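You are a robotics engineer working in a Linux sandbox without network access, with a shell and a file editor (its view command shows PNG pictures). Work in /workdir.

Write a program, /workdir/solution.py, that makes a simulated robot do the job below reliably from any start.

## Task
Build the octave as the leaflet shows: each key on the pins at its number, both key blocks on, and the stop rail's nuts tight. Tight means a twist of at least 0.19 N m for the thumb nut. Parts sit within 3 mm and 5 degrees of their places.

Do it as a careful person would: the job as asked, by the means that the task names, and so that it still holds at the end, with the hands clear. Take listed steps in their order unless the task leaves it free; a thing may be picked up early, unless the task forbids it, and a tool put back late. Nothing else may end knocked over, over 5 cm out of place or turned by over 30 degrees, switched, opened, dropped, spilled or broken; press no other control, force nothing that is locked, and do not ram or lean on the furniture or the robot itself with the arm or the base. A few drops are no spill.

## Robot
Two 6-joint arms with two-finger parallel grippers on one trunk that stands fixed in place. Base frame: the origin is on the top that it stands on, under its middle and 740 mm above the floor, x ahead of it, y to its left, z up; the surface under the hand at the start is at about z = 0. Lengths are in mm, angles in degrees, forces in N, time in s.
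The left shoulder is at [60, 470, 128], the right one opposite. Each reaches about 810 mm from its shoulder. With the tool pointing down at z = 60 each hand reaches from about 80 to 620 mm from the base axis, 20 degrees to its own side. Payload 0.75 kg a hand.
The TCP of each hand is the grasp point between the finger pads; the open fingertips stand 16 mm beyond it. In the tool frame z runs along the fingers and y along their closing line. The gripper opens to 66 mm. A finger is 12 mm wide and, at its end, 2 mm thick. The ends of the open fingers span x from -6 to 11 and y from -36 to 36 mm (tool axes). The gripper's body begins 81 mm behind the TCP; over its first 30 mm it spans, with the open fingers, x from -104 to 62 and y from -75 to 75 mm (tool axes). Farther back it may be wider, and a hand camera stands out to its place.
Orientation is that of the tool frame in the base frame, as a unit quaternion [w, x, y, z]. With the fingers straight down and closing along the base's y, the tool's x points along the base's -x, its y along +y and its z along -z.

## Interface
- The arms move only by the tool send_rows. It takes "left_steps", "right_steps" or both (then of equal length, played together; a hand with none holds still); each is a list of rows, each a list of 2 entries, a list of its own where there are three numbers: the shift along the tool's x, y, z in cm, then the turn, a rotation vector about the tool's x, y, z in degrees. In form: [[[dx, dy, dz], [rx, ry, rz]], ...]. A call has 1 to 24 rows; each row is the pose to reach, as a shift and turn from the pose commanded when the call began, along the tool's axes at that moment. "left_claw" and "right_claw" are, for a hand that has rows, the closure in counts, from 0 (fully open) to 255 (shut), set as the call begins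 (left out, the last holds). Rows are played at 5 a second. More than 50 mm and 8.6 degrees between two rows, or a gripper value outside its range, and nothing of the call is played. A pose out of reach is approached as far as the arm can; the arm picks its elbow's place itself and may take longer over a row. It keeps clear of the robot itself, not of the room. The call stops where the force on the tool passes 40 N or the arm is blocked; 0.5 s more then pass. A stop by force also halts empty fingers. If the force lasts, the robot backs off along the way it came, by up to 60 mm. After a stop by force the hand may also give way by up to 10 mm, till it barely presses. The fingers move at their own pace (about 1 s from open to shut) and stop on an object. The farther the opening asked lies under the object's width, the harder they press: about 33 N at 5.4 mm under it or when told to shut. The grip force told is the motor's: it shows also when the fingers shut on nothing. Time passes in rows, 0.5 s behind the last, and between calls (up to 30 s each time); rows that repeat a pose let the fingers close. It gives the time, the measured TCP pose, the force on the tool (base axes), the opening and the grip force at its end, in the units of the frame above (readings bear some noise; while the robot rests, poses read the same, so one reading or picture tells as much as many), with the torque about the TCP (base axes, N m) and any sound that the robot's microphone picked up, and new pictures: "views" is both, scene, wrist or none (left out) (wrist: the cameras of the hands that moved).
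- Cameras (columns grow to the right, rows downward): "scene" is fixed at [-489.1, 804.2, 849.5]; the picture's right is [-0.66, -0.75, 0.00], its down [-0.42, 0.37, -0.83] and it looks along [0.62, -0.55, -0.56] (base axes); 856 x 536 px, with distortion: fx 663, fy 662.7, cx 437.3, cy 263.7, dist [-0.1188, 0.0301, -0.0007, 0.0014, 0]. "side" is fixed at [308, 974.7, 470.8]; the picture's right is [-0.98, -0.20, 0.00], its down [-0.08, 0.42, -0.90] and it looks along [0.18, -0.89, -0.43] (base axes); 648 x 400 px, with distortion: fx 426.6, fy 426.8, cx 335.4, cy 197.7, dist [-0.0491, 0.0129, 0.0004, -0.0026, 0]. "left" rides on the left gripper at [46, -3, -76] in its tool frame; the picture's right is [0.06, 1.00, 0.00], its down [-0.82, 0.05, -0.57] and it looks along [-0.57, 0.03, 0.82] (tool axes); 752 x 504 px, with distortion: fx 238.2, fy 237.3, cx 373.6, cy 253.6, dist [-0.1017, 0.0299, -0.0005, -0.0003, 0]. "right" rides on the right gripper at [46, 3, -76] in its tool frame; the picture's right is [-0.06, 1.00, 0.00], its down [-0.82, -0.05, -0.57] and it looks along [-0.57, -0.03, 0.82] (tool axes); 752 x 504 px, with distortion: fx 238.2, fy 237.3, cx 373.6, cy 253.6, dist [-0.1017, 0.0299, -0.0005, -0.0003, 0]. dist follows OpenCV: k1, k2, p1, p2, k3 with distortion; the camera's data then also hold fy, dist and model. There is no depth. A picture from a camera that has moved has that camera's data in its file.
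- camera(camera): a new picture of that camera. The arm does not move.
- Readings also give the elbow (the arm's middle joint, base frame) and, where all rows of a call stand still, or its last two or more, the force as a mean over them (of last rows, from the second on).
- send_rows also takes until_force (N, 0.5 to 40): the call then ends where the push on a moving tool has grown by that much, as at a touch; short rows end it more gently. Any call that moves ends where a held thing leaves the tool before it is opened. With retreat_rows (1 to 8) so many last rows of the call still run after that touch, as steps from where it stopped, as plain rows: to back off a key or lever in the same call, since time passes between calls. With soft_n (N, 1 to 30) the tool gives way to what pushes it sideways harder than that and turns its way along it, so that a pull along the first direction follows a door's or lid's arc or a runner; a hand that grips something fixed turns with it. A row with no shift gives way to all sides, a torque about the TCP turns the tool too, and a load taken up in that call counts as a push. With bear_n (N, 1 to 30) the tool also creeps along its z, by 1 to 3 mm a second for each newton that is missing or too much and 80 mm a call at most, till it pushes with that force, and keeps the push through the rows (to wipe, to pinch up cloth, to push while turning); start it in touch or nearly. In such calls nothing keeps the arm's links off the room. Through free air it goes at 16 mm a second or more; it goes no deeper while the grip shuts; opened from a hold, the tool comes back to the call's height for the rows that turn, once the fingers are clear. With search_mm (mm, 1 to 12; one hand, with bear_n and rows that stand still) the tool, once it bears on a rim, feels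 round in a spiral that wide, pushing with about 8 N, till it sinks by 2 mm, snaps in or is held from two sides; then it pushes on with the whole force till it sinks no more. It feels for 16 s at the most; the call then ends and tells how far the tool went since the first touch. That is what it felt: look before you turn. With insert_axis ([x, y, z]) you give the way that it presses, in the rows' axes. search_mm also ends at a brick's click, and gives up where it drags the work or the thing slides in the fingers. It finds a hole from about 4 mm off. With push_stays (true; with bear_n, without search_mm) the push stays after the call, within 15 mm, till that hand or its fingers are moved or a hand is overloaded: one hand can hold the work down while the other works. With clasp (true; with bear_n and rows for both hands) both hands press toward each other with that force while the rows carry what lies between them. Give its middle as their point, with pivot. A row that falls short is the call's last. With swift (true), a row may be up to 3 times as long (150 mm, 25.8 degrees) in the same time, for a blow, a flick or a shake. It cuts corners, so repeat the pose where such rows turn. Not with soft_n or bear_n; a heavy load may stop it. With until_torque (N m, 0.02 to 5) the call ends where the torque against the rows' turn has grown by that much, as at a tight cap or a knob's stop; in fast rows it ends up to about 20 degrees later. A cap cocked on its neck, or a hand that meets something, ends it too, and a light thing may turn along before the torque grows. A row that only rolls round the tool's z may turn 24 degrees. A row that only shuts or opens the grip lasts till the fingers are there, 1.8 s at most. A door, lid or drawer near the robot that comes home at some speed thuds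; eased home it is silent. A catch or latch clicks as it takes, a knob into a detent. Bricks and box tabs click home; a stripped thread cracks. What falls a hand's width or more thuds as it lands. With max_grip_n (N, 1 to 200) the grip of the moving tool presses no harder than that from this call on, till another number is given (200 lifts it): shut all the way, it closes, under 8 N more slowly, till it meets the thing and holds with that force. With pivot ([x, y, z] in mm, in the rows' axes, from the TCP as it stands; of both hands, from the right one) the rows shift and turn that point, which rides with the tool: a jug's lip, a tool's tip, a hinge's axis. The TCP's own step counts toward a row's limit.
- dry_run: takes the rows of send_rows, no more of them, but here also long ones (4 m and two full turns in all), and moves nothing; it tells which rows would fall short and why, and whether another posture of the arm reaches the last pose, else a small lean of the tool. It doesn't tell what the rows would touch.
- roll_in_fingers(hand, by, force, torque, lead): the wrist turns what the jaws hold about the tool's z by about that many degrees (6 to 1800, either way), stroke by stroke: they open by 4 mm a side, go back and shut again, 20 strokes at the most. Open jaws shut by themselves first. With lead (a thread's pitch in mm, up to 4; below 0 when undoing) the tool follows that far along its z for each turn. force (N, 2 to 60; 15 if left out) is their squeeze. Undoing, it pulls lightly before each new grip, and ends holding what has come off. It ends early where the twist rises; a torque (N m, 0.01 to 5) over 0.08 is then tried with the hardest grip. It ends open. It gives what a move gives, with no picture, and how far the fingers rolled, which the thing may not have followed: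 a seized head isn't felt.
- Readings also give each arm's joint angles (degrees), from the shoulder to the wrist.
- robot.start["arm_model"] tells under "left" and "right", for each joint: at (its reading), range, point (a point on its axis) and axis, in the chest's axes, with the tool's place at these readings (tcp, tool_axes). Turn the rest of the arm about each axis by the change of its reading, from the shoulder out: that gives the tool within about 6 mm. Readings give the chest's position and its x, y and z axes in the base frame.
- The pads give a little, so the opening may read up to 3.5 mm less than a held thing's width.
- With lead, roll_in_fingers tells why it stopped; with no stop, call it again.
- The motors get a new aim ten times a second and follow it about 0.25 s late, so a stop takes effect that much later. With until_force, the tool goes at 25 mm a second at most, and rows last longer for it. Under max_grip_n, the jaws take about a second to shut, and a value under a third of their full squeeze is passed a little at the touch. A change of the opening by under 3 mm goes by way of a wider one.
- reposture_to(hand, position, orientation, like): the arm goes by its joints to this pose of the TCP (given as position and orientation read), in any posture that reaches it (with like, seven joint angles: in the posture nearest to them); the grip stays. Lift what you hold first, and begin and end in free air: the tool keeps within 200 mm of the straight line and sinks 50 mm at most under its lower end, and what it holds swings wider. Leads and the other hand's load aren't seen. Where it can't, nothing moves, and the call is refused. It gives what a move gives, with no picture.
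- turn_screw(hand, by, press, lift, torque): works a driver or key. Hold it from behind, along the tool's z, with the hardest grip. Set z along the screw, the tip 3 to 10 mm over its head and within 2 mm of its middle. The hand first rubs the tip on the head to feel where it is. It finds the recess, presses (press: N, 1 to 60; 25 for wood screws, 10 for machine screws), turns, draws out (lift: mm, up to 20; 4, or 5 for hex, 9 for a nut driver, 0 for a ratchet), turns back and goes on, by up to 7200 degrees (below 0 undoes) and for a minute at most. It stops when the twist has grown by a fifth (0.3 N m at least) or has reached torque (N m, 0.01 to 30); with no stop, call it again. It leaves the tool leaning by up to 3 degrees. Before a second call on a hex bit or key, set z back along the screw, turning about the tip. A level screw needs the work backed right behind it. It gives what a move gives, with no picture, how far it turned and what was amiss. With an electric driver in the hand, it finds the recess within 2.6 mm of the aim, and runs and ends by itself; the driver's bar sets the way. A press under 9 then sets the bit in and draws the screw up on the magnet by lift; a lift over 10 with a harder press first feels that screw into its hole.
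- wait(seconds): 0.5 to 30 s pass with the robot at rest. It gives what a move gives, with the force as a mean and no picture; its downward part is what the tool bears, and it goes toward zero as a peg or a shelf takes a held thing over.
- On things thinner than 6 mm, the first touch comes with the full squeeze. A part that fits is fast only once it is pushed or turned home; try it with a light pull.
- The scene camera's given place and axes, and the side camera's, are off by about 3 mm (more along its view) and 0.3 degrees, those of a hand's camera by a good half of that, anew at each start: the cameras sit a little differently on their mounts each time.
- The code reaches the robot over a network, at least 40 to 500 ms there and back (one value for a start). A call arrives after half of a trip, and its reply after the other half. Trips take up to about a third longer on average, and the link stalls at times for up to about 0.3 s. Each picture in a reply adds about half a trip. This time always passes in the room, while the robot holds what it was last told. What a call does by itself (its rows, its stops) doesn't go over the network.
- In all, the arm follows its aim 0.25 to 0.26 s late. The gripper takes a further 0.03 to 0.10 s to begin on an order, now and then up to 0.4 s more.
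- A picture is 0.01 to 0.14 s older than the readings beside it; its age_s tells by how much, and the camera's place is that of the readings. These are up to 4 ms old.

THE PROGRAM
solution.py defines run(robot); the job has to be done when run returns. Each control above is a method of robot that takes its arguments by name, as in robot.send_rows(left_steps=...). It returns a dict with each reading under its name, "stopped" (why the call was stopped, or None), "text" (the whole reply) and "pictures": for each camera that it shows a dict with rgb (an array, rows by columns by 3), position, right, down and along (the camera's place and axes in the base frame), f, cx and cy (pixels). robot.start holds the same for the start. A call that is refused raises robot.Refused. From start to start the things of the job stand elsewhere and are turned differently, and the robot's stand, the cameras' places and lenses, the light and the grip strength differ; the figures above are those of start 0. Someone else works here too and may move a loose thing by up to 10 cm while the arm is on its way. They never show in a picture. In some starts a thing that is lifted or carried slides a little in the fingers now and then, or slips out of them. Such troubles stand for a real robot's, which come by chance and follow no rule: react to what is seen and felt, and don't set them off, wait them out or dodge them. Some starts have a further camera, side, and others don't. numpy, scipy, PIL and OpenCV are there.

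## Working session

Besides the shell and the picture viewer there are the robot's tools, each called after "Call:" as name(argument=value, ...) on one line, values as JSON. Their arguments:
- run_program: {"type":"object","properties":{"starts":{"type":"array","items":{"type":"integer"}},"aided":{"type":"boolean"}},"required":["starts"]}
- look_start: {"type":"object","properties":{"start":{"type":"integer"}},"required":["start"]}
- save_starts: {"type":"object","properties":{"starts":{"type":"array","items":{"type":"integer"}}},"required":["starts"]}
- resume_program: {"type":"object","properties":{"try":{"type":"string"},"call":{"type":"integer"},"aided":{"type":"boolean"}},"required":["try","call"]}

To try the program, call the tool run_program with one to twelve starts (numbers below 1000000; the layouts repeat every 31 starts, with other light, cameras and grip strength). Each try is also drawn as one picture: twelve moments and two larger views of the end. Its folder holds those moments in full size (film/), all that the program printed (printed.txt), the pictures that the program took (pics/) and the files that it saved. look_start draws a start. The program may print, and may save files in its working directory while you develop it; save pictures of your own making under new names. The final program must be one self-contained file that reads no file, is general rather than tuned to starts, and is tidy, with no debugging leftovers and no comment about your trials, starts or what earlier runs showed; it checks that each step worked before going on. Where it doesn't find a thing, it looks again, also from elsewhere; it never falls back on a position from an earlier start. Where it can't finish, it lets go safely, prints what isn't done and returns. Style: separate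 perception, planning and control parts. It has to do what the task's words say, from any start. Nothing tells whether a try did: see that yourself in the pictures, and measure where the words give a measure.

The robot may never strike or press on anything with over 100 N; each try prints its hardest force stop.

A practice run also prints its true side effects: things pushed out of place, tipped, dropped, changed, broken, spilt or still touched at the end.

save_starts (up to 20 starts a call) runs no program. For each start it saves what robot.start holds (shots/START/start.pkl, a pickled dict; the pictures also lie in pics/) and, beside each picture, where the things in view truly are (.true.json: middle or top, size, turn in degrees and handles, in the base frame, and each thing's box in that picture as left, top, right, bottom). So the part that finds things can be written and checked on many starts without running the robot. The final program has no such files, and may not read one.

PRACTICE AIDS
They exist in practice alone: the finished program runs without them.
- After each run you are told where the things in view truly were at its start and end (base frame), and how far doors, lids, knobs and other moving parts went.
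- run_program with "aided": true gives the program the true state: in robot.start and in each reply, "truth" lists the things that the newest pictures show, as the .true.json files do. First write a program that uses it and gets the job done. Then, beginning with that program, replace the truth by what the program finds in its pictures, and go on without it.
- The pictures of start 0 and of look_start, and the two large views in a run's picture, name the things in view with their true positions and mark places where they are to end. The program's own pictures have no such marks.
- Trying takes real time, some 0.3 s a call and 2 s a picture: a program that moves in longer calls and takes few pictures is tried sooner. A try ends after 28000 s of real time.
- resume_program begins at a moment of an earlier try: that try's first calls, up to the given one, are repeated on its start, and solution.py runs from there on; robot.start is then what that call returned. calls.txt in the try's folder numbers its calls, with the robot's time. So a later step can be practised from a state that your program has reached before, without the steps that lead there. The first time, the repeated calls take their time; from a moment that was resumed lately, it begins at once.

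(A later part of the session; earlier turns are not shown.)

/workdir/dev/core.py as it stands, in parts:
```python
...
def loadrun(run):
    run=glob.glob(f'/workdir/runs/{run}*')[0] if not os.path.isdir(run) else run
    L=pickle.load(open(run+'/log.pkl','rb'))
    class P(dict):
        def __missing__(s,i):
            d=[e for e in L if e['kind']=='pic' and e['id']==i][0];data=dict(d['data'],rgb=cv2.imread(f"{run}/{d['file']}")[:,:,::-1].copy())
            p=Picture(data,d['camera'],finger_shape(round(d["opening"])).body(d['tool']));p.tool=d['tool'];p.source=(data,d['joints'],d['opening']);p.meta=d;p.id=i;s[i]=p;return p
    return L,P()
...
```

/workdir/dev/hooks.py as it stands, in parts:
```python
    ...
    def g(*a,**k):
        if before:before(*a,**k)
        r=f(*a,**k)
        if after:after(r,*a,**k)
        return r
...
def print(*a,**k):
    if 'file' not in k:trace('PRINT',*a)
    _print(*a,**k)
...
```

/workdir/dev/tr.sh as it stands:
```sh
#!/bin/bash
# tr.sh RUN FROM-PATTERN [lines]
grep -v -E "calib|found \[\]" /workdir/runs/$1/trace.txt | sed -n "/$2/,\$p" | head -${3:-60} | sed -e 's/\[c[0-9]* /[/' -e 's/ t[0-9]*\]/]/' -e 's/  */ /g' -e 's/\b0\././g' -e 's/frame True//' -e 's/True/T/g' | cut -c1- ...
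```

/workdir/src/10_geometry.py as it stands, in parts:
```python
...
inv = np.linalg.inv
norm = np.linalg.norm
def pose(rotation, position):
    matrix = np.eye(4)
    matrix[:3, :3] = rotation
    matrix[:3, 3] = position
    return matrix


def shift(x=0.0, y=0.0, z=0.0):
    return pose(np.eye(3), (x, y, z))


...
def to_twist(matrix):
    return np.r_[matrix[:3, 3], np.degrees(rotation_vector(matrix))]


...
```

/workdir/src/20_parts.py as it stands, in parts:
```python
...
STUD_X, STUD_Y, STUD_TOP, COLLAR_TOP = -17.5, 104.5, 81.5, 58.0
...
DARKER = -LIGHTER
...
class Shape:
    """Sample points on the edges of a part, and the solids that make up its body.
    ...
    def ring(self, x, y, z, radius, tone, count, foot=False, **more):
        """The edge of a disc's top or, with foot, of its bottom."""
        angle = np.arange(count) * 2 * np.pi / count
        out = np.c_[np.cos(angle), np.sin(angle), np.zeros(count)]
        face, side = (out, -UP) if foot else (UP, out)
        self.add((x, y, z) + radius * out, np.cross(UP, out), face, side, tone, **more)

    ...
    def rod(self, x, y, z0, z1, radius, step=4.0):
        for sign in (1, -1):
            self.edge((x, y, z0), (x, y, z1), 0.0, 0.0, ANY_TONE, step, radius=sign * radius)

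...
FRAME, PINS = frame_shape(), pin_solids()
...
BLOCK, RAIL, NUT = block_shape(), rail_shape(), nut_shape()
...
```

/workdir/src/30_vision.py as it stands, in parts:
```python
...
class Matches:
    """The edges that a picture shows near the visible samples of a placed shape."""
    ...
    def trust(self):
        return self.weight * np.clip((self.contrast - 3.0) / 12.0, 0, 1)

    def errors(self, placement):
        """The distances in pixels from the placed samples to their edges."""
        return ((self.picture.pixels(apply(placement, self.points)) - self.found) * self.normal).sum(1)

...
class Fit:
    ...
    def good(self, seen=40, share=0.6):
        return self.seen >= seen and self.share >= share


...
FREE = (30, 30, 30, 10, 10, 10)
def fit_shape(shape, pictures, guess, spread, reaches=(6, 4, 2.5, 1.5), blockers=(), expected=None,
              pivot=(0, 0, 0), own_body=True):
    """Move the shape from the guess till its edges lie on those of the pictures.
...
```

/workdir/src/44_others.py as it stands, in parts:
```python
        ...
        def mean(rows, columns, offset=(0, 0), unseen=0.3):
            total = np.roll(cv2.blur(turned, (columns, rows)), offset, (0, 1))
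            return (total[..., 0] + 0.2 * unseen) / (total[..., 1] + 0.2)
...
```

```bash
cd /workdir; sed -e 's/\[c[0-9]* p[0-9]* t[0-9]*\] //' -e 's/  */ /g' -e 's/REPLY send_rows //' runs/013_*/trace.txt | cut -c1-150 | grep -v ^back; grep back runs/013_*/trace.txt | awk '{printf "%s@%s ",$5,$6}'
```

```text
nut [-0.48 0.19 2.16] [386.75 -30.47 0.34] 1.12
stopped in row 10 (right hand): the torque grew by the amount asked; the commanded pose is now the measured one {}
UNTIL 0.05 1.6 -88.4 -74.4 -0.04 23.9 32.8 dz 0.0 [-3.0, -2.2, 0.0]
stopped in row 11 (right hand): the torque grew by the amount asked; the commanded pose is now the measured one {}
UNTIL 0.1 1.6 -87.8 -72.7 -0.12 23.9 33.0 dz 0.0 [-2.3, -1.9, 0.1]
stopped in row 13 (right hand): the torque grew by the amount asked; the commanded pose is now the measured one {}
UNTIL 0.15 1.6 -87.8 -69.6 -0.03 23.6 33.4 dz -0.1 [-2.4, -2.0, 0.1]
stopped in row 15 (right hand): the torque grew by the amount asked; the commanded pose is now the measured one {}
UNTIL 0.2 1.6 -87.3 -67.1 -0.06 23.6 32.9 dz 0.0 [-2.8, -2.0, 0.3]
stopped in row 15 (right hand): the torque grew by the amount asked; the commanded pose is now the measured one {}
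UNTIL 0.25 1.6 -87.4 -66.4 -0.05 23.6 32.6 dz 0.0 [-3.6, -3.7, -0.6]
stopped in row 17 (right hand): the torque grew by the amount asked; the commanded pose is now the measured one {}
UNTIL 0.3 1.6 -87.8 -63.4 -0.05 23.6 33.0 dz -0.1 [-3.2, -2.9, 0.0]
nut [-0.43 0.24 3.4 ] [385.88 -31.2 -0.3 ] 0.77
stopped in row 7 (right hand): the torque grew by the amount asked; the commanded pose is now the measured one {}
UNTIL 0.06 6 -119.7 -82.7 -0.08 23.9 19.0 dz -0.1 [-3.2, -2.4, -0.1]
nut [-0.42 0.31 3.41] [385.8 -31.11 -0.25] 0.8
UNTIL 0.19 1 -93.5 -79.0 0.15 23.9 18.2 dz 0.4 [-0.3, -0.1, -0.3]
nut [-0.77 0.64 2.82] [385.89 -31.1 -0.3 ] 0.72
UNTIL 0.19 3 -89.0 -74.7 0.16 23.9 17.8 dz 0.2 [-1.8, -2.3, -0.4]
nut [-0.2 0.02 3.41] [386.3 -31.16 -0.33] 0.59
UNTIL 0.19 1 -84.9 -71.1 0.26 23.9 18.9 dz -0.1 [1.7, 1.8, 0.6]
nut [-0.43 0.39 2.82] [386.44 -31.4 0.05] 0.42
stopped in row 5 (right hand): the torque grew by the amount asked; the commanded pose is now the measured one {}
UNTIL 0.19 3 -80.6 -68.7 -0.17 23.9 19.3 dz 0.0 [-3.4, -3.1, 0.5]
nut [-0.28 0.19 3.02] [386. -31.4 -0.2] 0.64
stopped in row 14 (right hand): the torque grew by the amount asked; the commanded pose is now the measured one {}
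UNTIL 0.19 1 -79.6 -67.7 -0.1 23.9 16.9 dz 0.3 [-2.9, -3.1, 0.3]
nut [-0.22 0.14 3.18] [386.25 -31.67 -0.17] 0.42
stopped in row 5 (right hand): the torque grew by the amount asked; the commanded pose is now the measured one {}
UNTIL 0.19 3 -78.4 -65.0 -0.08 23.9 19.4 dz 0.0 [-3.5, -2.5, -1.4]
nut [-0.15 0.17 3.8 ] [386.2 -31.16 -0.51] 0.71
end, real 313
-0.17@-66.0 -0.15@-67.8 -0.17@-70.1 -0.16@-72.1 -0.14@-74.0 -0.1@-76.1 -0.13@-78.1 -0.13@-80.1 -0.1@-82.2 -0.08@-84.2 -0.06@-86.5 -0.07@-88.4 -0.08@-90.4 -0.05@-92.6 
```

```bash
cd /workdir
dev/tr.sh 010_start67 "== stop rail" 62 125 | grep -v "load T" ; echo; dev/tr.sh 010_start78 "== stop rail" 40 125 | grep -E "SEAT|lowered|plan"; echo;  dev/tr.sh 010_start78 "== left key" 200 170 | grep -E -B2 "PRINT.*block" | head -12; dev/tr.sh 010_start78 "== right key" 200 170 | grep plan | head -4;echo; dev/tr.sh 010_start74 "== right key" 3; grep "found" runs/010_start74/trace.txt | tail -1 | cut -c1-100; tail -4 runs/010_start63/trace.txt | cut -c1-250
```

```text
[p53] ===== stop rail [527.9, 477.7, -.2, 19.4]
[p53] plan ('left', .4, 'x-55 z2.5 cam180 zdir[ . . -1.]', None)
[p54] track T 162/.95 [527.6, 478.4, -1.2, 19.5]
[p56] rel [-1.07 .24 43.25 .29 -.29 .1 ]  427/.82 moved [-.37 -.39 -.03] F [-5.8, 7.3, -3.0]
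[p57] rel [ 1.47 -.64 30.24 .18 -.28 -.22]  389/.84 moved [ .42 -.13 . ] F [-8.5, 11.9, -5.1]
[p58] rel [ .45 .01 25.41 -.04 -.03 -.02]  378/.82 moved [-.4 .14 -.02] F [2.1, -3.8, -.1]
[p59] rel [-.3 -.48 13.96 -.11 -.14 -.04]  356/.81 moved [ .3 -.11 -.01] F [-5.3, 9.0, -4.2]
[p59] lowered 15.5 T
[p60] rel [-.19 -.24 3.77 .15 -.35 -.07]  342/.80 moved [ .25 -.1 .12] F [-7.5, 13.0, -4.2]
[p60] lowered .0 False
[p61] rel [ 1.24 .81 29.37 .21 -.19 -.11]  395/.84 moved [-.28 -.22 .04] F [1.6, -3.0, -.4]
[p62] rel [-3.8 .07 25.48 -.01 -.45 .24]  388/.83 moved [-.09 .4 -.05] F [-3.0, 3.4, -4.7]
[p63] rel [ .89 .17 35.15 .33 -.18 .28]  395/.85 moved [.05 .2 .03] F [-9.8, 16.0, -3.9]
[p64] rel [-.78 .06 24.94 -.13 -.1 -.06]  379/.84 moved [-.03 -.05 .02] F [3.9, -7.8, .5]
[p65] rel [ .33 -.31 27.2 -.04 .04 -.12]  385/.84 moved [-.17 -.14 -.09] F [1.1, .1, -.6]
[p66] rel [ .15 .05 22.29 .37 -1.18 -.01]  370/.83 moved [ .13 -. .01] F [7.6, -13.4, 10.1]
[p66] lowered 15.5 False
[p67] rel [ .92 -1.16 31.3 .1 -.29 -.06]  398/.86 moved [.19 .09 .07] F [-8.9, 14.0, -5.2]
[p68] rel [ .27 -.86 25.6 -.02 -.09 -.05]  376/.85 moved [-.2 -.43 -.12] F [-6.5, 10.1, -5.0]
[p69] rel [ .44 -.73 28.98 .06 -. -.04]  385/.87 moved [.06 .15 .08] F [-7.2, 12.3, -4.8]
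[p70] rel [ .4 .12 28.17 .11 -.07 .01]  391/.86 moved [ .05 .07 -.03] F [-7.0, 11.3, -3.7]
[p71] rel [ .39 .22 24.28 .43 -1.28 .03]  376/.84 moved [-.1 -.06 .01] F [-7.5, 13.1, -3.6]
[p71] lowered 15.5 False
[p72] rel [ .3 .27 23.36 -.31 -.64 .14]  382/.82 moved [.14 .07 .03] F [2.1, -3.9, -1.4]
[p73] rel [ .5 .37 22.2 .33 -1.42 .08]  379/.84 moved [-.22 .04 -.08] F [7.1, -10.9, 7.3]
[p73] lowered 15.5 False
[p73] PRINT stop rail: it does not go onto its pins
[p75] plan ('left', .4, 'x-55 z2.5 cam180 zdir[ . . -1.]', None)
[p76] track T 162/.95 [527.2, 478.1, -1.1, 19.5]
[p78] rel [ .18 .99 44.92 .22 .07 -.05]  433/.84 moved [-.23 -.23 -.03] F [-10.0, 15.5, -5.1]
[p79] rel [ 1.05 -.15 25.81 -.17 .21 -.06]  386/.83 moved [.26 .25 .09] F [-4.2, 6.1, -2.1]
[p80] rel [ .52 .39 24.25 -.11 -.03 -.06]  385/.82 moved [.1 .09 .05] F [2.3, -4.1, -.6]
[p81] rel [ .37 .5 19.24 .35 -.97 -.23]  362/.82 moved [-.2 -.13 -.12] F [-3.6, 5.0, -2.1]
[p81] lowered 15.5 False
[p82] rel [ .71 -.22 27.92 .23 .21 -.09]  403/.83 moved [ .49 -.19 .07] F [-.7, 1.3, -1.4]

[p43] plan ('left', 1.8, 'x-55 z3.2 cam180 zdir[ .17 . -.98]', None)
[p50] lowered 15.5 T
[p51] lowered .0 T
[p52] SEAT stop rail 156/.82 [ 1.26 .08 3.01 -.1 -3.74 -.24]  485/.90 moved [ .41 -.1 -.08]
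[p136] plan ('right', 2.2, 'x-2 z5.0 cam180 zdir[-.34 . -.94]', [180.0, -210.0, .0, 135.0])
[p139] plan ('right', .0, 'x-2 z2.5 cam180 zdir[ . . -1.]', None)

[p19] plan ('left', .0, 'x0 z37.0 cam180 zdir[ . . -1.]', None)
[p20] track False 179/.16 [464.5, 424.2, -1.8, 8.5]
[p20] PRINT left key block: it is not where it was seen
--
[p32] load T 142/.89 slid [ .44 .05 .48 .39 -.44 -.14] 39.7
[p33] load T 142/.89 slid [-.26 -.04 -.01 -.33 .04 .07] 39.7
[p33] PRINT right key block: the right hand cannot reach [ 150. -159. 81.]
[p30] plan ('right', 8.8, 'x-28 z37.0 cam-0 zdir[ .5 -. -.87]', [150.0, -120.0, .0, 91.4])
[p35] plan ('right', 1.3, 'x18 z37.0 cam-0 zdir[-. . -1.]', None)
[p43] plan ('left', 1.8, 'x-55 z3.2 cam180 zdir[ .17 . -.98]', None)
[p136] plan ('right', 2.2, 'x-2 z5.0 cam180 zdir[-.34 . -.94]', [180.0, -210.0, .0, 135.0])

[p27] ===== right key block [82.6, -341.6, -.6, 177.9]
[p27] plan None
[p27] PRINT right key block: it is out of reach
[c380 p137 t981] PRINT right thumb nut: right thumb nut was not found
[c577 p185 t1378] SEAT left thumb nut 50/1.00 [ 0.37 -0.34  1.03 -0.12 -0.18 -0.  ] frame True 469/0.87 moved [ 18.14 -25.46  -4.56]
[c578 p185 t1383] REPLY send_rows None {'left hand out of reach, approached as far as the arm can': 'row 16 (row 16: the arm is stretched; short by 15.0 mm and 0.0 degrees)'}
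[c578 p185 t1383] PRINT Not finished: the left hand was stopped: out of reach
[c578 p185 t1383] end, real 1565
```

```bash
cd /workdir/dev; cat > moved.py <<'E'
from core import *
import sys
for run in sorted(sum([glob.glob(f'/workdir/runs/{a}*') for a in sys.argv[1:]],[])):
    L,P=loadrun(run);known=[];last=None
    for e in L:
        if e['kind']=='checkpoint':last=e['part']
        if e['kind']=='pic' and e['truth']:
            held=e['state']['load']
            for t in e['truth']:
                c=np.array(t['centre'])
                if 'frame' in t['name'] or c[2]>26:continue
                if not any(n==t['name'] and norm(c-k)<6 for n,k in known):
                    if last or e['id']>14:print(run[14:],'pic',e['id'],'t',round(e['t']),last,'NEW',t['name'],c,t['yaw'])
                    known.append((t['name'],c))
E
python3 moved.py 010_start74 010_start78 | head -20
```

```text
010_start74 pic 34 t 314 stop rail NEW loose natural key [390. 417.  19.] -89.0
010_start78 pic 20 t 173 left key block NEW key block [546. 437.  24.] -78.0
010_start78 pic 34 t 279 right key block NEW key block [ 151. -120.   24.] 1.0
```

```bash
cd /workdir/dev; cat > c3.py <<'E'
from core import *
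cv2.setNumThreads(1)
rows={1:[],-1:[]};holes=[]
for run in sorted(glob.glob('/workdir/runs/010_*')+glob.glob('/workdir/runs/009_start[1-3]*')):
    L,P=loadrun(run);pics=[e for e in L if e['kind']=='pic']
    for e in pics[2:12]:
        pic=P[e['id']];f=fit_shape(FRAME,[pic],e['state']['frame'],FREE,(8,5,3,2,1.5))
        if not f.good(100,.8):continue
        for sg in(1,-1):
            sh=Shape();sh.rod(STUD_X,sg*STUD_Y,64,80,2.5,1.5);m=Matches(sh,f.pose,pic,2.0)
            if len(m.index)<16 or m.trust().mean()<.6:continue
            e0=m.errors(f.pose);J=np.c_[[(m.errors(f.pose@shift(*d))-e0) for d in((1,0),(0,1))]].T
            s=np.sign(sh.radius[m.index]);
            if (s>0).sum()<6 or (s<0).sum()<6:continue
            rows[sg].append(np.r_[(J[s>0].mean(0)-J[s<0].mean(0))/2,-(np.median(e0[s>0])-np.median(e0[s<0]))/2])
    for e in pics:
        st=e['state'];T=st['parts'][14][0]
        if T is None or e['side']!='left':continue
        pic=P[e['id']]
        if norm(pic.eye-T[:3,3])>300:continue
        f=fit_shape(RAIL,[pic],T,(10,10,.1,.1,.1,5))
        if not f.good(150,.85):continue
        o=[]
        for sg in(1,-1):
            sh=Shape();sh.ring(sg*STUD_Y,0,12,3.05,DARKER,24);g=fit_shape(sh,[pic],f.pose,(3,3,.01,.01,.01,.01),(2,1.5));o.append(to_twist(inv(f.pose)@g.pose)[:2]) if g.good(20,.8) else 0
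        if len(o)==2:holes.append((209+o[0][0]-o[1][0],f.pose[2,3]))
for sg,R in rows.items():
    R=np.array(R);x=least_squares(lambda x:R[:,:2]@x-R[:,2],[0,0],loss='soft_l1',f_scale=.2);print(sg,len(R),x.x+(STUD_X,sg*STUD_Y),np.std(x.fun))
print(np.array(holes).T)
E
python3 c3.py; for s in 63 67 74 78; do ./tr.sh 010_start$s "== stop rail" 90 125 | grep -B1 -E "lowered (.0|15.5) T" | grep rel | cut -c1-50; done
```

```text
1 50 [-17.79 104.54] 0.41246319787776303
-1 52 [ -17.66 -104.57] 0.47194868956613906
[]
[p57] rel [-.55 -.74 14.26 -.24 -.08 -.06]  341/.8
[p58] rel [-.65 -.17 1.23 .02 .04 -.05]  333/.76 m
[p59] rel [-.3 -.48 13.96 -.11 -.14 -.04]  356/.81
[p85] rel [-.78 -.11 12.98 .11 .01 -.01]  355/.80 
[p86] rel [-.17 .21 -.33 -.05 -.68 -.11]  347/.78 
[p38] rel [ .02 -.44 16.14 -.05 -.06 -.28]  332/.7
[p39] rel [-.66 -.78 1.89 -.22 -.19 -.06]  314/.75
[p50] rel [-.52 .32 14.69 .09 .19 .01]  342/.84 mo
[p51] rel [ .71 .26 1.21 .09 -.07 -.04]  324/.82 m
```

```bash
cd /workdir/dev; python3 - <<'E'
from core import *
L,P=loadrun('010_start67');on=False
for e in L:
    if e['kind']=='pic':
        on=54<=e['id']<70
        if on:print('p',e['id'],end=' ')
    if on and e['kind']=='lag':print('g',e['g'][1:3].round(1),'d',e['d'][1:5].round(0).astype(int),'lead',e['lead'][[1,2,4]],'short',e['s'][[1,2,4]])
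E
```

```text
p 54 g [6.6 3.1] d [ 1  1 -1 -1] lead [-0.41  0.07 -0.19] short [ 0.02  0.23 -0.32]
g [6.5 3.3] d [-1 -1  1  1] lead [-2.43 -0.63  0.13] short [ 0.28 -0.15  0.04]
p 55 g [9.  3.7] d [-1  1  0 -1] lead [-2.94  0.05 -0.25] short [ 1.02 -0.52  0.19]
p 56 g [9.  3.8] d [ 1  1  1 -1] lead [-0.63 -0.08 -0.21] short [ 0.14  0.38 -0.11]
p 57 g [9.  3.8] d [ 1  1  0 -1] lead [-0.57  0.   -0.24] short [-0.25  0.13 -0.02]
p 58 p 59 p 60 g [9.1 3.8] d [ 1 -1 -1  1] lead [-0.66 -0.76  0.15] short [0.11 0.22 0.02]
p 61 g [9.  3.8] d [-1  1  1 -1] lead [-2.65  0.04 -0.24] short [-0.27  0.11 -0.14]
p 62 g [9.1 3.7] d [ 1 -1 -1  1] lead [-0.64 -0.68  0.15] short [ 0.36  0.76 -0.58]
p 63 g [9.1 3.7] d [ 1  1  1 -1] lead [-0.53  0.1  -0.3 ] short [ 0.07 -0.49  0.33]
p 64 g [9.1 3.7] d [ 1 -1 -1  1] lead [-0.51 -0.54  0.02] short [ 0.19 -0.33  0.24]
p 65 p 66 g [9.2 3.7] d [ 1 -1 -1  1] lead [-0.46 -0.63  0.08] short [ 0.55 -0.21  0.08]
p 67 g [9.2 3.7] d [ 1  1 -1 -1] lead [-0.32 -0.05 -0.21] short [ 0.2  -0.56  0.4 ]
p 68 g [9.2 3.7] d [ 1 -1 -1  1] lead [-0.27 -0.71  0.12] short [ 0.1   0.07 -0.1 ]
p 69 g [9.2 3.7] d [ 1  1  1 -1] lead [-0.6  -0.19 -0.13] short [-0.07  0.42 -0.31]
```

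```bash
cd /workdir; ls; wc -l src/*.py dev/*.py; cat build.sh
```

```text
build.sh
crop.py
dev
mont.py
pics
runs
shots
solution.py
src
start0
v
   138 src/10_geometry.py
   346 src/20_parts.py
   252 src/30_vision.py
    64 src/40_calibrate.py
   123 src/42_keys.py
   159 src/44_others.py
   166 src/46_scene.py
   205 src/48_plan.py
   304 src/50_arm.py
   273 src/60_job.py
     4 dev/a1.py
     9 dev/a10.py
    10 dev/a2.py
    14 dev/a3.py
     5 dev/a4.py
     8 dev/a5.py
     8 dev/a6.py
    11 dev/a7.py
     9 dev/a8.py
    10 dev/a9.py
     4 dev/b1.py
    13 dev/b2.py
     6 dev/b3.py
     6 dev/b4.py
     6 dev/b5.py
    35 dev/c1.py
     9 dev/c2.py
    29 dev/c3.py
    52 dev/core.py
    14 dev/e1.py
    20 dev/e2.py
    33 dev/expA.py
    70 dev/expB.py
   107 dev/fit0.py
    80 dev/hooks.py
    34 dev/k1.py
    14 dev/k2.py
    26 dev/k3.py
    81 dev/lib0.py
    21 dev/m1.py
    46 dev/m2.py
    14 dev/m3.py
    57 dev/m4.py
     7 dev/m5.py
    13 dev/m6.py
    40 dev/m7.py
    22 dev/m8.py
    22 dev/m9.py
    14 dev/moved.py
    15 dev/names.py
    34 dev/p1.py
    23 dev/resume.py
     6 dev/show.py
    19 dev/skip.py
    13 dev/t1.py
    33 dev/vis0.py
    24 dev/x1.py
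     7 dev/x1p.py
  3187 total
#!/bin/bash
# build.sh [extra files]: the sources plus development files
cd /workdir; cat src/*.py "$@" > solution.py; python3 -c "import ast;ast.parse(open('solution.py').read())"
```

```bash
cd /workdir; cat src/60_job.py
```

```text
# ----------------------------------------------------------------------------
# Control: the job
# ----------------------------------------------------------------------------

ATTEMPTS = 6
THREAD_START = 7.5
WRIST_SWING = 150.0


class Builder:
    """Builds the octave part by part, checking each step in the hands' pictures."""

    def __init__(self, robot):
        self.link = Link(robot)
        walls = Walls()
        self.arms = [Arm(self.link, side, walls) for side in ("left", "right")]
        self.scene = Scene([arm.kinematics.shoulder for arm in self.arms], walls)
        self.active = None
        self.load = None

    def run(self):
        self.calibrate()
        for arm in self.arms[::-1]:
            self.search(arm, viewpoints(arm), [part for part in self.scene.parts if part.side == arm.side])
        for part in self.scene.parts:
            self.build(part)
        self.park()

    # -- getting about

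    def use(self, arm):
        """Make room for this arm."""
        if self.active not in (None, arm):
            self.park()
        self.active = arm

    def park(self):
        arm, self.active = self.active, None
        if arm:
            self.travel(arm, hand_pose(330, arm.outward * 400, 210))

    def travel(self, arm, goal, **options):
        arm.move(*plan_way(self.scene, arm, goal, self.load), speed=160.0 if self.load else 220.0, **options)

    def looks_from(self, arm, views):
        """A picture from each of the views that the hand gets to."""
        for view in views:
            self.use(arm)
            try:
                self.travel(arm, arm.within_reach(view), opening=FULL_OPENING)
            except Trouble as trouble:
                print(f"A view is left out: {trouble}")
                continue
            yield arm.look()

    # -- looking

    def calibrate(self):
        scene = self.scene
        data = self.link.robot.start["pictures"]["scene"]
        places = grid_around(370, 0, np.arange(-15, 16, 3.0), 150, 6)
        scene.frame = best_places(FRAME, [Picture(data, camera_pose(data))], places, 2, 1)[0]
        sightings = []
        for arm in self.arms:
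            for picture in self.looks_from(arm, (scene.frame @ view for view in calibration_views(arm))):
                fit = fit_shape(FRAME, [picture], scene.frame, FREE, (12, 8, 5, 3, 2, 1.5))
                if not fit.good(60, 0.75):
                    yaws = yaw_of(scene.frame) + np.arange(-15, 16, 3.0)
                    fit = search_frame(FRAME, picture, scene.frame[:2, 3], 90, yaws, FREE)
                if fit.good(60, 0.7):
                    sightings.append(Sighting(arm, picture, fit))
                    scene.frame, _ = calibrate(self.arms, sightings, scene.frame)

    def search(self, arm, views, parts):
        """Look from one view after the other till the parts are found."""
        examined = []
        for picture in self.looks_from(arm, takewhile(lambda _: any(part.pose is None for part in parts), views)):
            for shape, place in self.scene.discover(picture):
                if all(norm(place[:2, 3] - other[:2, 3]) > 20 for other in examined):
                    pictures = []
                    for close in islice(self.looks_from(arm, close_views(self.scene, arm, shape, place)), 4):
                        examined.append(place)
                        pictures.append(close)
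                        if self.scene.examine(shape, place, pictures):
                            break

    def locate(self, part):
        """Look round, nearest first, till the part is found."""
        on_left = part.side == "left" if part.last_seen is None else part.last_seen[1, 3] > self.scene.frame[1, 3]
        for arm in self.arms if on_left else self.arms[::-1]:
            self.search(arm, viewpoints(arm, part.last_seen), [part])
        if part.pose is None:
            raise Trouble(f"{part.name} was not found")

    def observe_load(self):
        """One picture of the held part and the frame; returns the part's pose in the frame."""
        load, scene = self.load, self.scene
        picture = load.arm.look()
        if load.arm.opening() < load.part.width - 5 or not scene.track_load(load, picture):
            raise Trouble(f"{load.part.name} is not in the hand")
        held = picture.tool @ load.in_hand
        if not scene.find_frame(picture, load.part.shape.body(held)):
            raise Trouble("the frame is not in sight")
        return inv(scene.frame) @ held

    # -- the steps

    def build(self, part):
        for _ in range(ATTEMPTS):
            try:
                self.locate(part)
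                plan = plan_move(self.scene, self.arms, part)
                if plan is None:
                    raise Trouble("it is out of reach")
                part.pose = plan.source
                self.use(plan.arm)
                self.pick(plan.arm, part, plan.grip)
                if plan.seat is None:
                    self.set_down(plan.spot)
                    continue
                self.seat(plan.seat)
                self.check_seat(plan.arm, part, plan.seat)
                return
            except Trouble as trouble:
                print(f"{part.name}: {trouble}")
                self.recover(part)
        raise Trouble(f"{part.name} could not be put on")

    def recover(self, part):
        """After a failed step, lay down what the hand still holds and lift it clear."""
        arm, load = self.active, self.load
        if load and arm.opening() > part.width - 5:
            self.lift(arm, 50)
            if self.scene.track_load(load, arm.look()):
                return self.set_down(levelled(part.last_seen, max(0.0, part.last_seen[2, 3])))
        if load:
            part.last_seen = levelled(arm.tool() @ load.in_hand)
        self.load = part.pose = None
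        arm.grip(max(arm.opening(), part.width + RELEASE_CLEARANCE))
        self.lift(arm, 50)

    def lift(self, arm, height):
        tool = arm.tool()
        arm.move(arm.within_reach(shift(z=height / 2) @ tool), arm.within_reach(shift(z=height) @ tool), speed=100)

    def pick(self, arm, part, grip):
        scene = self.scene
        opening = part.width + PICK_CLEARANCE
        self.travel(arm, shift(z=PICK_HOVER) @ part.pose @ grip, opening=opening)
        for _ in range(3):
            before = part.pose
            if not scene.track(part, arm.look()):
                raise Trouble("it is not where it was seen")
            if norm(apply(part.pose, grip[:3, 3]) - apply(before, grip[:3, 3])) < 4:
                break
            arm.move(shift(z=PICK_HOVER) @ part.pose @ grip)
        arm.move(part.pose @ grip, speed=60)
        if abs(arm.grip(0) - part.width) > 4.5:
            raise Trouble("the fingers did not close on it")
        self.load = Load(arm, part, inv(arm.tool()) @ part.pose)
        self.load.in_hand[1, 3] = inv(grip)[1, 3]
        lifted, part.pose = shift(z=PICK_HOVER) @ part.pose @ grip, None
        arm.move(lifted, speed=80)
        if not scene.track_load(self.load, arm.look()):
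            raise Trouble("it is not in the hand")

    def set_down(self, spot):
        load = self.load
        arm, part = load.arm, load.part
        self.travel(arm, load.tool_for(shift(z=20) @ spot))
        self.scene.track_load(load, arm.look())
        arm.move(load.tool_for(shift(z=0.5) @ spot), speed=40, contact=True)
        self.let_go(part.width + PICK_CLEARANCE)
        part.seen_at(spot)
        arm.move(shift(z=PICK_HOVER) @ arm.tool(), speed=80)

    def let_go(self, opening):
        self.load.arm.grip(opening)
        self.load = None

    def align(self, seat, height):
        """Bring the held part right over its seat, at this height."""
        load = self.load
        target = over_seat(load.part, seat, height)
        for attempt in range(10):
            load.arm.move(load.tool_for(self.scene.frame @ target), speed=50)
            error = to_twist(inv(target) @ self.observe_load())
            if (np.abs(error[[0, 1, 5]]) < load.part.play * (1 + 0.1 * attempt)).all() and norm(error[3:5]) < 0.8:
                return
        raise Trouble("it could not be aligned with its pins")

    def lower(self, seat, height):
        """Lower the held part to this height over its seat; returns whether it got there."""
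        load = self.load
        target = over_seat(load.part, seat, height)
        load.arm.move(load.tool_for(self.scene.frame @ target), speed=30, contact=True)
        error = to_twist(inv(target) @ self.observe_load())
        return error[2] < 3.0 and norm(error[3:5]) < 1.5

    def seat(self, seat):
        load, scene = self.load, self.scene
        arm, part = load.arm, load.part
        clear = max(part.entry + 12, STUD_TOP + 6 - seat[2, 3])
        self.travel(arm, arm.within_reach(load.tool_for(scene.frame @ shift(z=clear) @ seat)))
        self.observe_load()
        if part.shape is BLOCK:
            self.align(seat, 44)
        for _ in range(4):
            self.align(seat, part.entry + 3.5)
            if part.shape is NUT:
                return self.screw(seat)
            lowest = release_height(scene, part, seat, inv(load.in_hand))
            heights = (part.entry - 8, lowest) if lowest < part.entry - 10 else (lowest,)
            if all(self.lower(seat, height) for height in heights):
                self.let_go(part.width + RELEASE_CLEARANCE)
                return
        raise Trouble("it does not go onto its pins")

    def check_seat(self, arm, part, seat):
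        scene = self.scene
        self.lift(arm, 50)
        picture = arm.look()
        scene.find_frame(picture, part.shape.body(scene.frame @ seat))
        guesses = [scene.frame @ shift(z=height) @ seat for height in (0, 4, 8, 12)]
        fit = best_fit(part.shape, [picture], guesses, (1, 1, 4, 1, 2, 1), blockers=scene.things())
        error = to_twist(inv(scene.frame @ seat) @ fit.pose)
        self.report(part, fit, error)
        if not fit.good(25, 0.6) or norm(error[:3]) > 3.5 or norm(error[3:]) > 1.5:
            raise Trouble("it does not sit right")
        scene.set_seat(part, seat)

    def report(self, *what):
        pass

    def screw(self, seat):
        load, scene = self.load, self.scene
        arm, part = load.arm, load.part
        self.lower(seat, THREAD_START - 1)
        self.load = None
        stud = scene.frame @ seat
        arm.grip(0, max_grip_n=12)
        for stroke in range(16):
            twist = arm.roll(WRIST_SWING - arm.wrist())
            self.note("stroke", stroke, twist, arm.wrist(), arm.opening(), to_twist(inv(arm.aim) @ arm.read_pose()), arm.reading("ft_force"))
            if twist > 0.12:
                break
            arm.grip(part.width + 10)
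            arm.roll(-2 * WRIST_SWING)
            picture = arm.look()
            fit = best_fit(NUT, [picture], [stud @ shift(z=h) for h in (0, 3, 6)], (1, 1, 4, 0.3, 0.3, 0.1))
            self.note("nut", fit.share, to_twist(inv(stud) @ fit.pose)[:3], "tool", to_twist(inv(stud) @ arm.tool())[:3])
            tips = max(4.5, THREAD_START + 2 - 2 * stroke)
            arm.move(hand_pose(*stud[:2, 3], stud[2, 3] + tips + 16, yaw_of(arm.tool()) + 180), speed=30)
            arm.grip(0)
        arm.grip(part.width + 10)
        arm.roll(-100)
        arm.grip(0, max_grip_n=200)
        for step in range(20):
            twist = arm.roll(3)
            self.note("final", step, twist, arm.wrist(), arm.opening(), to_twist(inv(arm.aim) @ arm.read_pose())[5], self.link.readings.get("sound"))
            if twist > (0.35 if seat[1, 3] < 0 else 0.9):
                break
        arm.grip(part.width + 10)

    def note(self, *what):
        pass


def run(robot):
    try:
        Builder(robot).run()
    except Trouble as trouble:
        print(f"Not finished: {trouble}")
```

```bash
cd /workdir; cat src/50_arm.py
```

```text
# ----------------------------------------------------------------------------
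# Control: one arm
# ----------------------------------------------------------------------------

JOINTS = [0, 1, 3, 4, 5, 6]
STRETCH_LIMIT = 594.0
FULL_OPENING = 66.0
WALL_CLEARANCE = 60.0


class Trouble(Exception):
    """A step did not work."""


class Kinematics:
    """The chain of joints, angles in degrees."""

    def __init__(self, model, chest):
        self.home = np.array(model["at"])[JOINTS]
        self.limits = np.array(model["range"])[JOINTS]
        self.points = np.array(model["point"])[JOINTS] + chest
        self.axes = unit(np.array(model["axis"])[JOINTS])
        self.home_tool = pose(nearest_rotation(np.array(model["tool_axes"]).T), np.array(model["tcp"]) + chest)
        self.shoulder = self.points[1]
        self.wrist = apply(inv(self.home_tool), self.points[4])

    def chain(self, joints):
        """The tool's pose, and each joint's axis and a point on it."""
        link, axes, points = np.eye(4), [], []
        for axis, point, angle in zip(self.axes, self.points, np.radians(joints - self.home)):
            axes.append(link[:3, :3] @ axis)
            points.append(apply(link, point))
            rotation = rotation_of(axis * angle)
            link = link @ pose(rotation, point - rotation @ point)
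        return link @ self.home_tool, np.array(axes), np.array(points)

    def forward(self, joints):
        return self.chain(joints)[0]

    def inverse(self, goal, joints):
        """The joint angles for the goal that are near the given ones, or None."""
        for _ in range(40):
            tool, axes, points = self.chain(joints)
            error = np.r_[(goal[:3, 3] - tool[:3, 3]) / 200, rotation_vector(goal @ inv(tool))]
            if norm(error) < 1e-6:
                return joints
            slopes = np.r_[np.cross(axes, tool[:3, 3] - points).T / 200, axes.T]
            step = np.degrees(np.linalg.solve(slopes.T @ slopes + 1e-6 * np.eye(6), slopes.T @ error))
            joints = joints + step * min(1.0, 20 / np.abs(step).max())
        return None

    def solve(self, goal):
        """The joint angles for the goal with the elbow up and the wrist not flipped, or None."""
        def heading(point):
            return np.degrees(np.arctan2(*(point - self.shoulder)[1::-1]))
        swing = wrapped(heading(apply(goal, self.wrist)) - heading(self.points[4]))
        joints = np.array([self.home[0] + swing * np.sign(self.axes[0, 2]), 10, 80, 0, 90, 0])
        tool, axes, _ = self.chain(joints)
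        joints[5] = rotation_vector(goal @ inv(tool)) @ axes[5] * 180 / np.pi
        joints = self.inverse(goal, joints)
        return None if joints is None else wrapped(joints)

    def stretch(self, tool):
        return norm(apply(tool, self.wrist) - self.shoulder)

    def upper_arm(self, joints):
        """The elbow, and the bend of the upper arm that stands out behind it."""
        _, axes, points = self.chain(joints)
        reach = points[2] - points[1]
        return np.array([points[2], points[2] - 0.04 * reach - 0.19 * np.cross(axes[1], reach)])

    def gravity(self, joints):
        """Roughly the torque of the arm's weight about each joint, in N m."""
        tool, axes, points = self.chain(joints)
        weights = ((1, (points[1] + points[2]) / 2, 8.0), (2, (points[2] + points[4]) / 2, 9.0),
                   (5, (points[4] + tool[:3, 3]) / 2, 8.0))
        return np.array([sum(force * np.cross(centre - points[j], -UP) @ axes[j]
                             for link, centre, force in weights if link >= j) for j in range(6)]) / 1000


class Friction:
    """By how many degrees each joint's command has to lead it: a sag under the arm's weight,
    and half a dead band in the direction of travel. Both are learnt from the moves."""

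    def __init__(self):
        self.values = np.array([[0, 0, 0.16, 0], [-0.07, -0.175, 0.45, 0.1], [0.08, -0.13, 0.21, 0.065],
                                [0, -0.2, 0.12, 0], [0.03, -0.2, 0.22, 0], [0, 0, 0.17, 0]])
        self.doubt = np.array([np.diag(np.square([0.15, 0.05, 0.15, 0.05])) for _ in range(6)])

    @staticmethod
    def _terms(gravity, direction):
        return np.c_[np.ones(6), gravity, direction, direction * np.abs(gravity)]

    def lead(self, gravity, direction):
        return (self._terms(gravity, direction) * self.values).sum(1)

    def learn(self, gravity, direction, shortfall):
        terms = self._terms(gravity, direction)
        for j in np.flatnonzero(np.abs(direction) > 0.9):
            self.doubt[j] += np.diag(np.square([0.02, 0.002, 0.01, 0.002]))
            gain = self.doubt[j] @ terms[j] / (terms[j] @ self.doubt[j] @ terms[j] + 0.12 ** 2)
            self.values[j] += gain * np.clip(shortfall[j], -0.6, 0.6)
            self.doubt[j] -= np.outer(gain, terms[j] @ self.doubt[j])


class Arm:
    """Moves one hand to true poses. The joint readings are off by constant offsets."""

    def __init__(self, link, side, walls):
        start = link.robot.start
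        self.link, self.side, self.walls = link, side, walls
        self.kinematics = Kinematics(start["arm_model"][side], np.array(start["chest position"]))
        self.friction = Friction()
        self.offsets = np.zeros(6)
        self.given_mount = inv(self.read_pose()) @ camera_pose(start["pictures"][side])
        self.mount = self.given_mount
        self.aim = None
        self.outward = 1 if side == "left" else -1

    def reading(self, name):
        return self.link.readings[f"{self.side}_{name}"]

    def read_pose(self):
        w, x, y, z = self.reading("orientation")
        return pose(Rotation.from_quat([x, y, z, w]).as_matrix(), self.reading("position"))

    def read_joints(self):
        rough = np.array(self.reading("joint angles"))[JOINTS]
        exact = self.kinematics.inverse(self.read_pose(), rough)
        return rough if exact is None or np.abs(exact - rough).max() > 1 else exact

    def tool(self):
        return self.kinematics.forward(self.read_joints() + self.offsets)

    def opening(self):
        return self.reading("grip_width")

    def look(self):
        data = self.link.picture(self.side)
        return self.picture_from(data, self.read_joints(), self.opening())

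    def picture_from(self, data, joints, opening):
        tool = self.kinematics.forward(joints + self.offsets)
        picture = Picture(data, tool @ self.mount, finger_shape(round(opening)).body(tool))
        picture.tool, picture.source = tool, (data, joints, opening)
        return picture

    def route(self, goals, speed, joints=None):
        """Joint angles, one set a row, along straight lines through the goals; None if out of reach."""
        joints = self.read_joints() + self.offsets if joints is None else joints
        rows = [joints]
        for goal in goals:
            legs = (self._leg(rows[-1], goal, speed, way) for way in (0, 1))
            leg = next((leg for leg in legs if leg), None)
            if leg is None:
                return None
            rows += leg
        return np.array(rows)

    def _leg(self, joints, goal, speed, long_way):
        start = self.kinematics.forward(joints)
        heading = wrapped(yaw_of(goal[:, [1]]) - yaw_of(start[:, [1]]))
        heading -= 360 * np.sign(heading) * long_way
        rest = rotation_vector(inv(turn("z", heading) @ start) @ goal)
        travel = goal[:3, 3] - start[:3, 3]
        count = max(norm(travel) / (0.2 * speed), (abs(heading) + np.degrees(norm(rest))) / min(6.5, 0.06 * speed))
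        ramp = 3 if count > 3 and speed > 80 else 1
        pace = np.convolve(np.ones(max(1, int(np.ceil(count)))), np.ones(ramp))
        rows, least = [], min(1.5, self.slack(joints) - 0.5)
        for part in np.cumsum(pace) / pace.sum():
            rotation = (turn("z", heading * part) @ start)[:3, :3] @ rotation_of(rest * part)
            joints = self.kinematics.inverse(pose(rotation, start[:3, 3] + travel * part), joints)
            if joints is None or self.slack(joints) < least:
                return None
            rows.append(joints)
        return rows

    def slack(self, joints):
        """How far the joints stay from their limits, the elbow from being straight, and the arm from the wall."""
        read = joints - self.offsets
        low, high = self.kinematics.limits.T
        return min(*(read - low), *(high - read), read[2] - 12, self._wall_slack(joints))

    def _wall_slack(self, joints):
        return (self.kinematics.upper_arm(joints)[:, 1].min() - self.walls.right - WALL_CLEARANCE) / 3

    def reaches(self, goal, lift=0.0):
        """Whether the hand gets to the goal, and straight up from it, with room for corrections."""
        if self.kinematics.stretch(shift(z=lift) @ goal) > STRETCH_LIMIT:
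            return False
        joints = self.kinematics.solve(goal)
        return joints is not None and self.slack(joints) > 4

    def within_reach(self, goal):
        """The goal, moved level toward the shoulder or away from it as far as needed to be within reach."""
        out = apply(goal, self.kinematics.wrist) - self.kinematics.shoulder
        excess = norm(out[:2]) - np.sqrt((STRETCH_LIMIT - 2) ** 2 - out[2] ** 2)
        if excess > 0:
            return shift(*(-excess * unit(out[:2]))) @ goal
        for push in range(0, 300, 10):
            moved = shift(*(push * unit(out[:2]))) @ goal
            joints = self.kinematics.solve(moved)
            if joints is not None and (out[1] < 0 or self._wall_slack(joints) > 4.5):
                return moved
        return goal

    def move(self, *goals, speed=160.0, opening=None, contact=False, settle=True, **options):
        """Go through the goals. With settle, the joints are left at rest in the middle of their
        dead bands, where they do not creep. With contact, the hand may be held back."""
        self.resume()
        route = self.route(goals, speed)
        if route is None:
            raise Trouble(f"the {self.side} hand cannot reach {goals[-1][:3, 3].round()}")
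        direction = np.clip(np.diff(route, axis=0) * len(route) / 0.1, -1, 1)
        gravity = [self.kinematics.gravity(joints) for joints in route]
        plan = [(0, 0.9 * direction[0])] + [(i + 1, way) for i, way in enumerate(direction)]
        plan += [plan[-1]] * 2 + [(len(route) - 1, np.zeros(6))] if settle else []
        rows = [route[i] - self.offsets + self.friction.lead(gravity[i], way) for i, way in plan]
        stopped = self.play([self.kinematics.forward(joints) for joints in rows], opening, **options)
        if settle and not (contact or stopped):
            self.friction.learn(gravity[-1], direction[-1], route[-1] - self.offsets - self.read_joints())
        if stopped and not contact:
            raise Trouble(f"the {self.side} hand was stopped: {stopped}")
        return stopped

    def play(self, aims, opening=None, **options):
        """Send commanded poses as rows; returns why the robot stopped, if it did."""
        if opening is not None:
            options[f"{self.side}_claw"] = int(np.clip(round(255 * (1 - opening / FULL_OPENING)), 0, 255))
        aims = self._within_row_limits(aims)
        for first in range(0, len(aims), 24):
            chunk = aims[first:first + 24]
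            twists = [to_twist(inv(self.aim) @ aim) for aim in chunk]
            options[f"{self.side}_steps"] = [[(t[:3] / 10).tolist(), t[3:].tolist()] for t in twists]
            reply = self.link.call("send_rows", **options)
            self.aim = chunk[-1]
            if reply["stopped"] or any("out of reach" in name for name in reply):
                self.aim = None
                return reply["stopped"] or "out of reach"
        return None

    def _within_row_limits(self, aims):
        rows = [self.aim]
        for aim in aims:
            last = rows[-1]
            step = to_twist(inv(last) @ aim)
            count = int(max(norm(step[:3]) / 48, norm(step[3:]) / 8.2)) + 1
            rows += [last @ from_twist(step * (i + 1) / count) for i in range(count)]
        return rows[1:]

    def resume(self):
        """If the commanded pose is not known, command the one at which the arm stands."""
        if self.aim is not None:
            return
        joints = self.read_joints()
        aim = self.kinematics.forward(joints + self.friction.lead(self.kinematics.gravity(joints), np.zeros(6)))
        x, y, z, w = Rotation.from_matrix(aim[:3, :3]).as_quat()
        self.link.call("reposture_to", hand=self.side, position=aim[:3, 3].tolist(), orientation=[w, x, y, z],
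                       like=self.reading("joint angles"))
        self.aim = aim

    def grip(self, opening, **options):
        self.resume()
        self.play([self.aim] * 4, opening, **options)
        return self.opening()

    def wrist(self):
        """The wrist's roll; it grows as the hand turns clockwise, seen from behind."""
        return self.read_joints()[5] * np.sign(self.kinematics.axes[5] @ self.kinematics.home_tool[:3, 2])

    def roll(self, degrees, step=22.0):
        """Turn the hand about its own axis; returns the torque with which it then twists on."""
        self.resume()
        count = int(abs(degrees) / step) + 1
        angles = [degrees * min(1.0, (i + 1) / count) for i in range(count + 2)]
        reply = self.link.call("send_rows", **{f"{self.side}_steps": [[[0, 0, 0], [0, 0, angle]] for angle in angles]})
        self.aim = None if reply["stopped"] else self.aim @ turn("z", degrees)
        if reply["stopped"]:
            raise Trouble(f"the {self.side} hand was stopped: {reply['stopped']}")
        return -self.read_pose()[:3, 2] @ self.reading("wrist_torque")


class Link:
    """The connection to the robot; it keeps the latest readings."""

    def __init__(self, robot):
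        self.robot = robot
        self.readings = robot.start

    def call(self, name, **arguments):
        try:
            self.readings = getattr(self.robot, name)(**arguments)
        except self.robot.Refused as refusal:
            raise Trouble(f"{name} was refused: {refusal}") from refusal
        return self.readings

    def picture(self, camera):
        return self.robot.camera(camera=camera)["pictures"][camera]


def camera_pose(data):
    return pose(nearest_rotation(np.c_[data["right"], data["down"], data["along"]]), data["position"])
```

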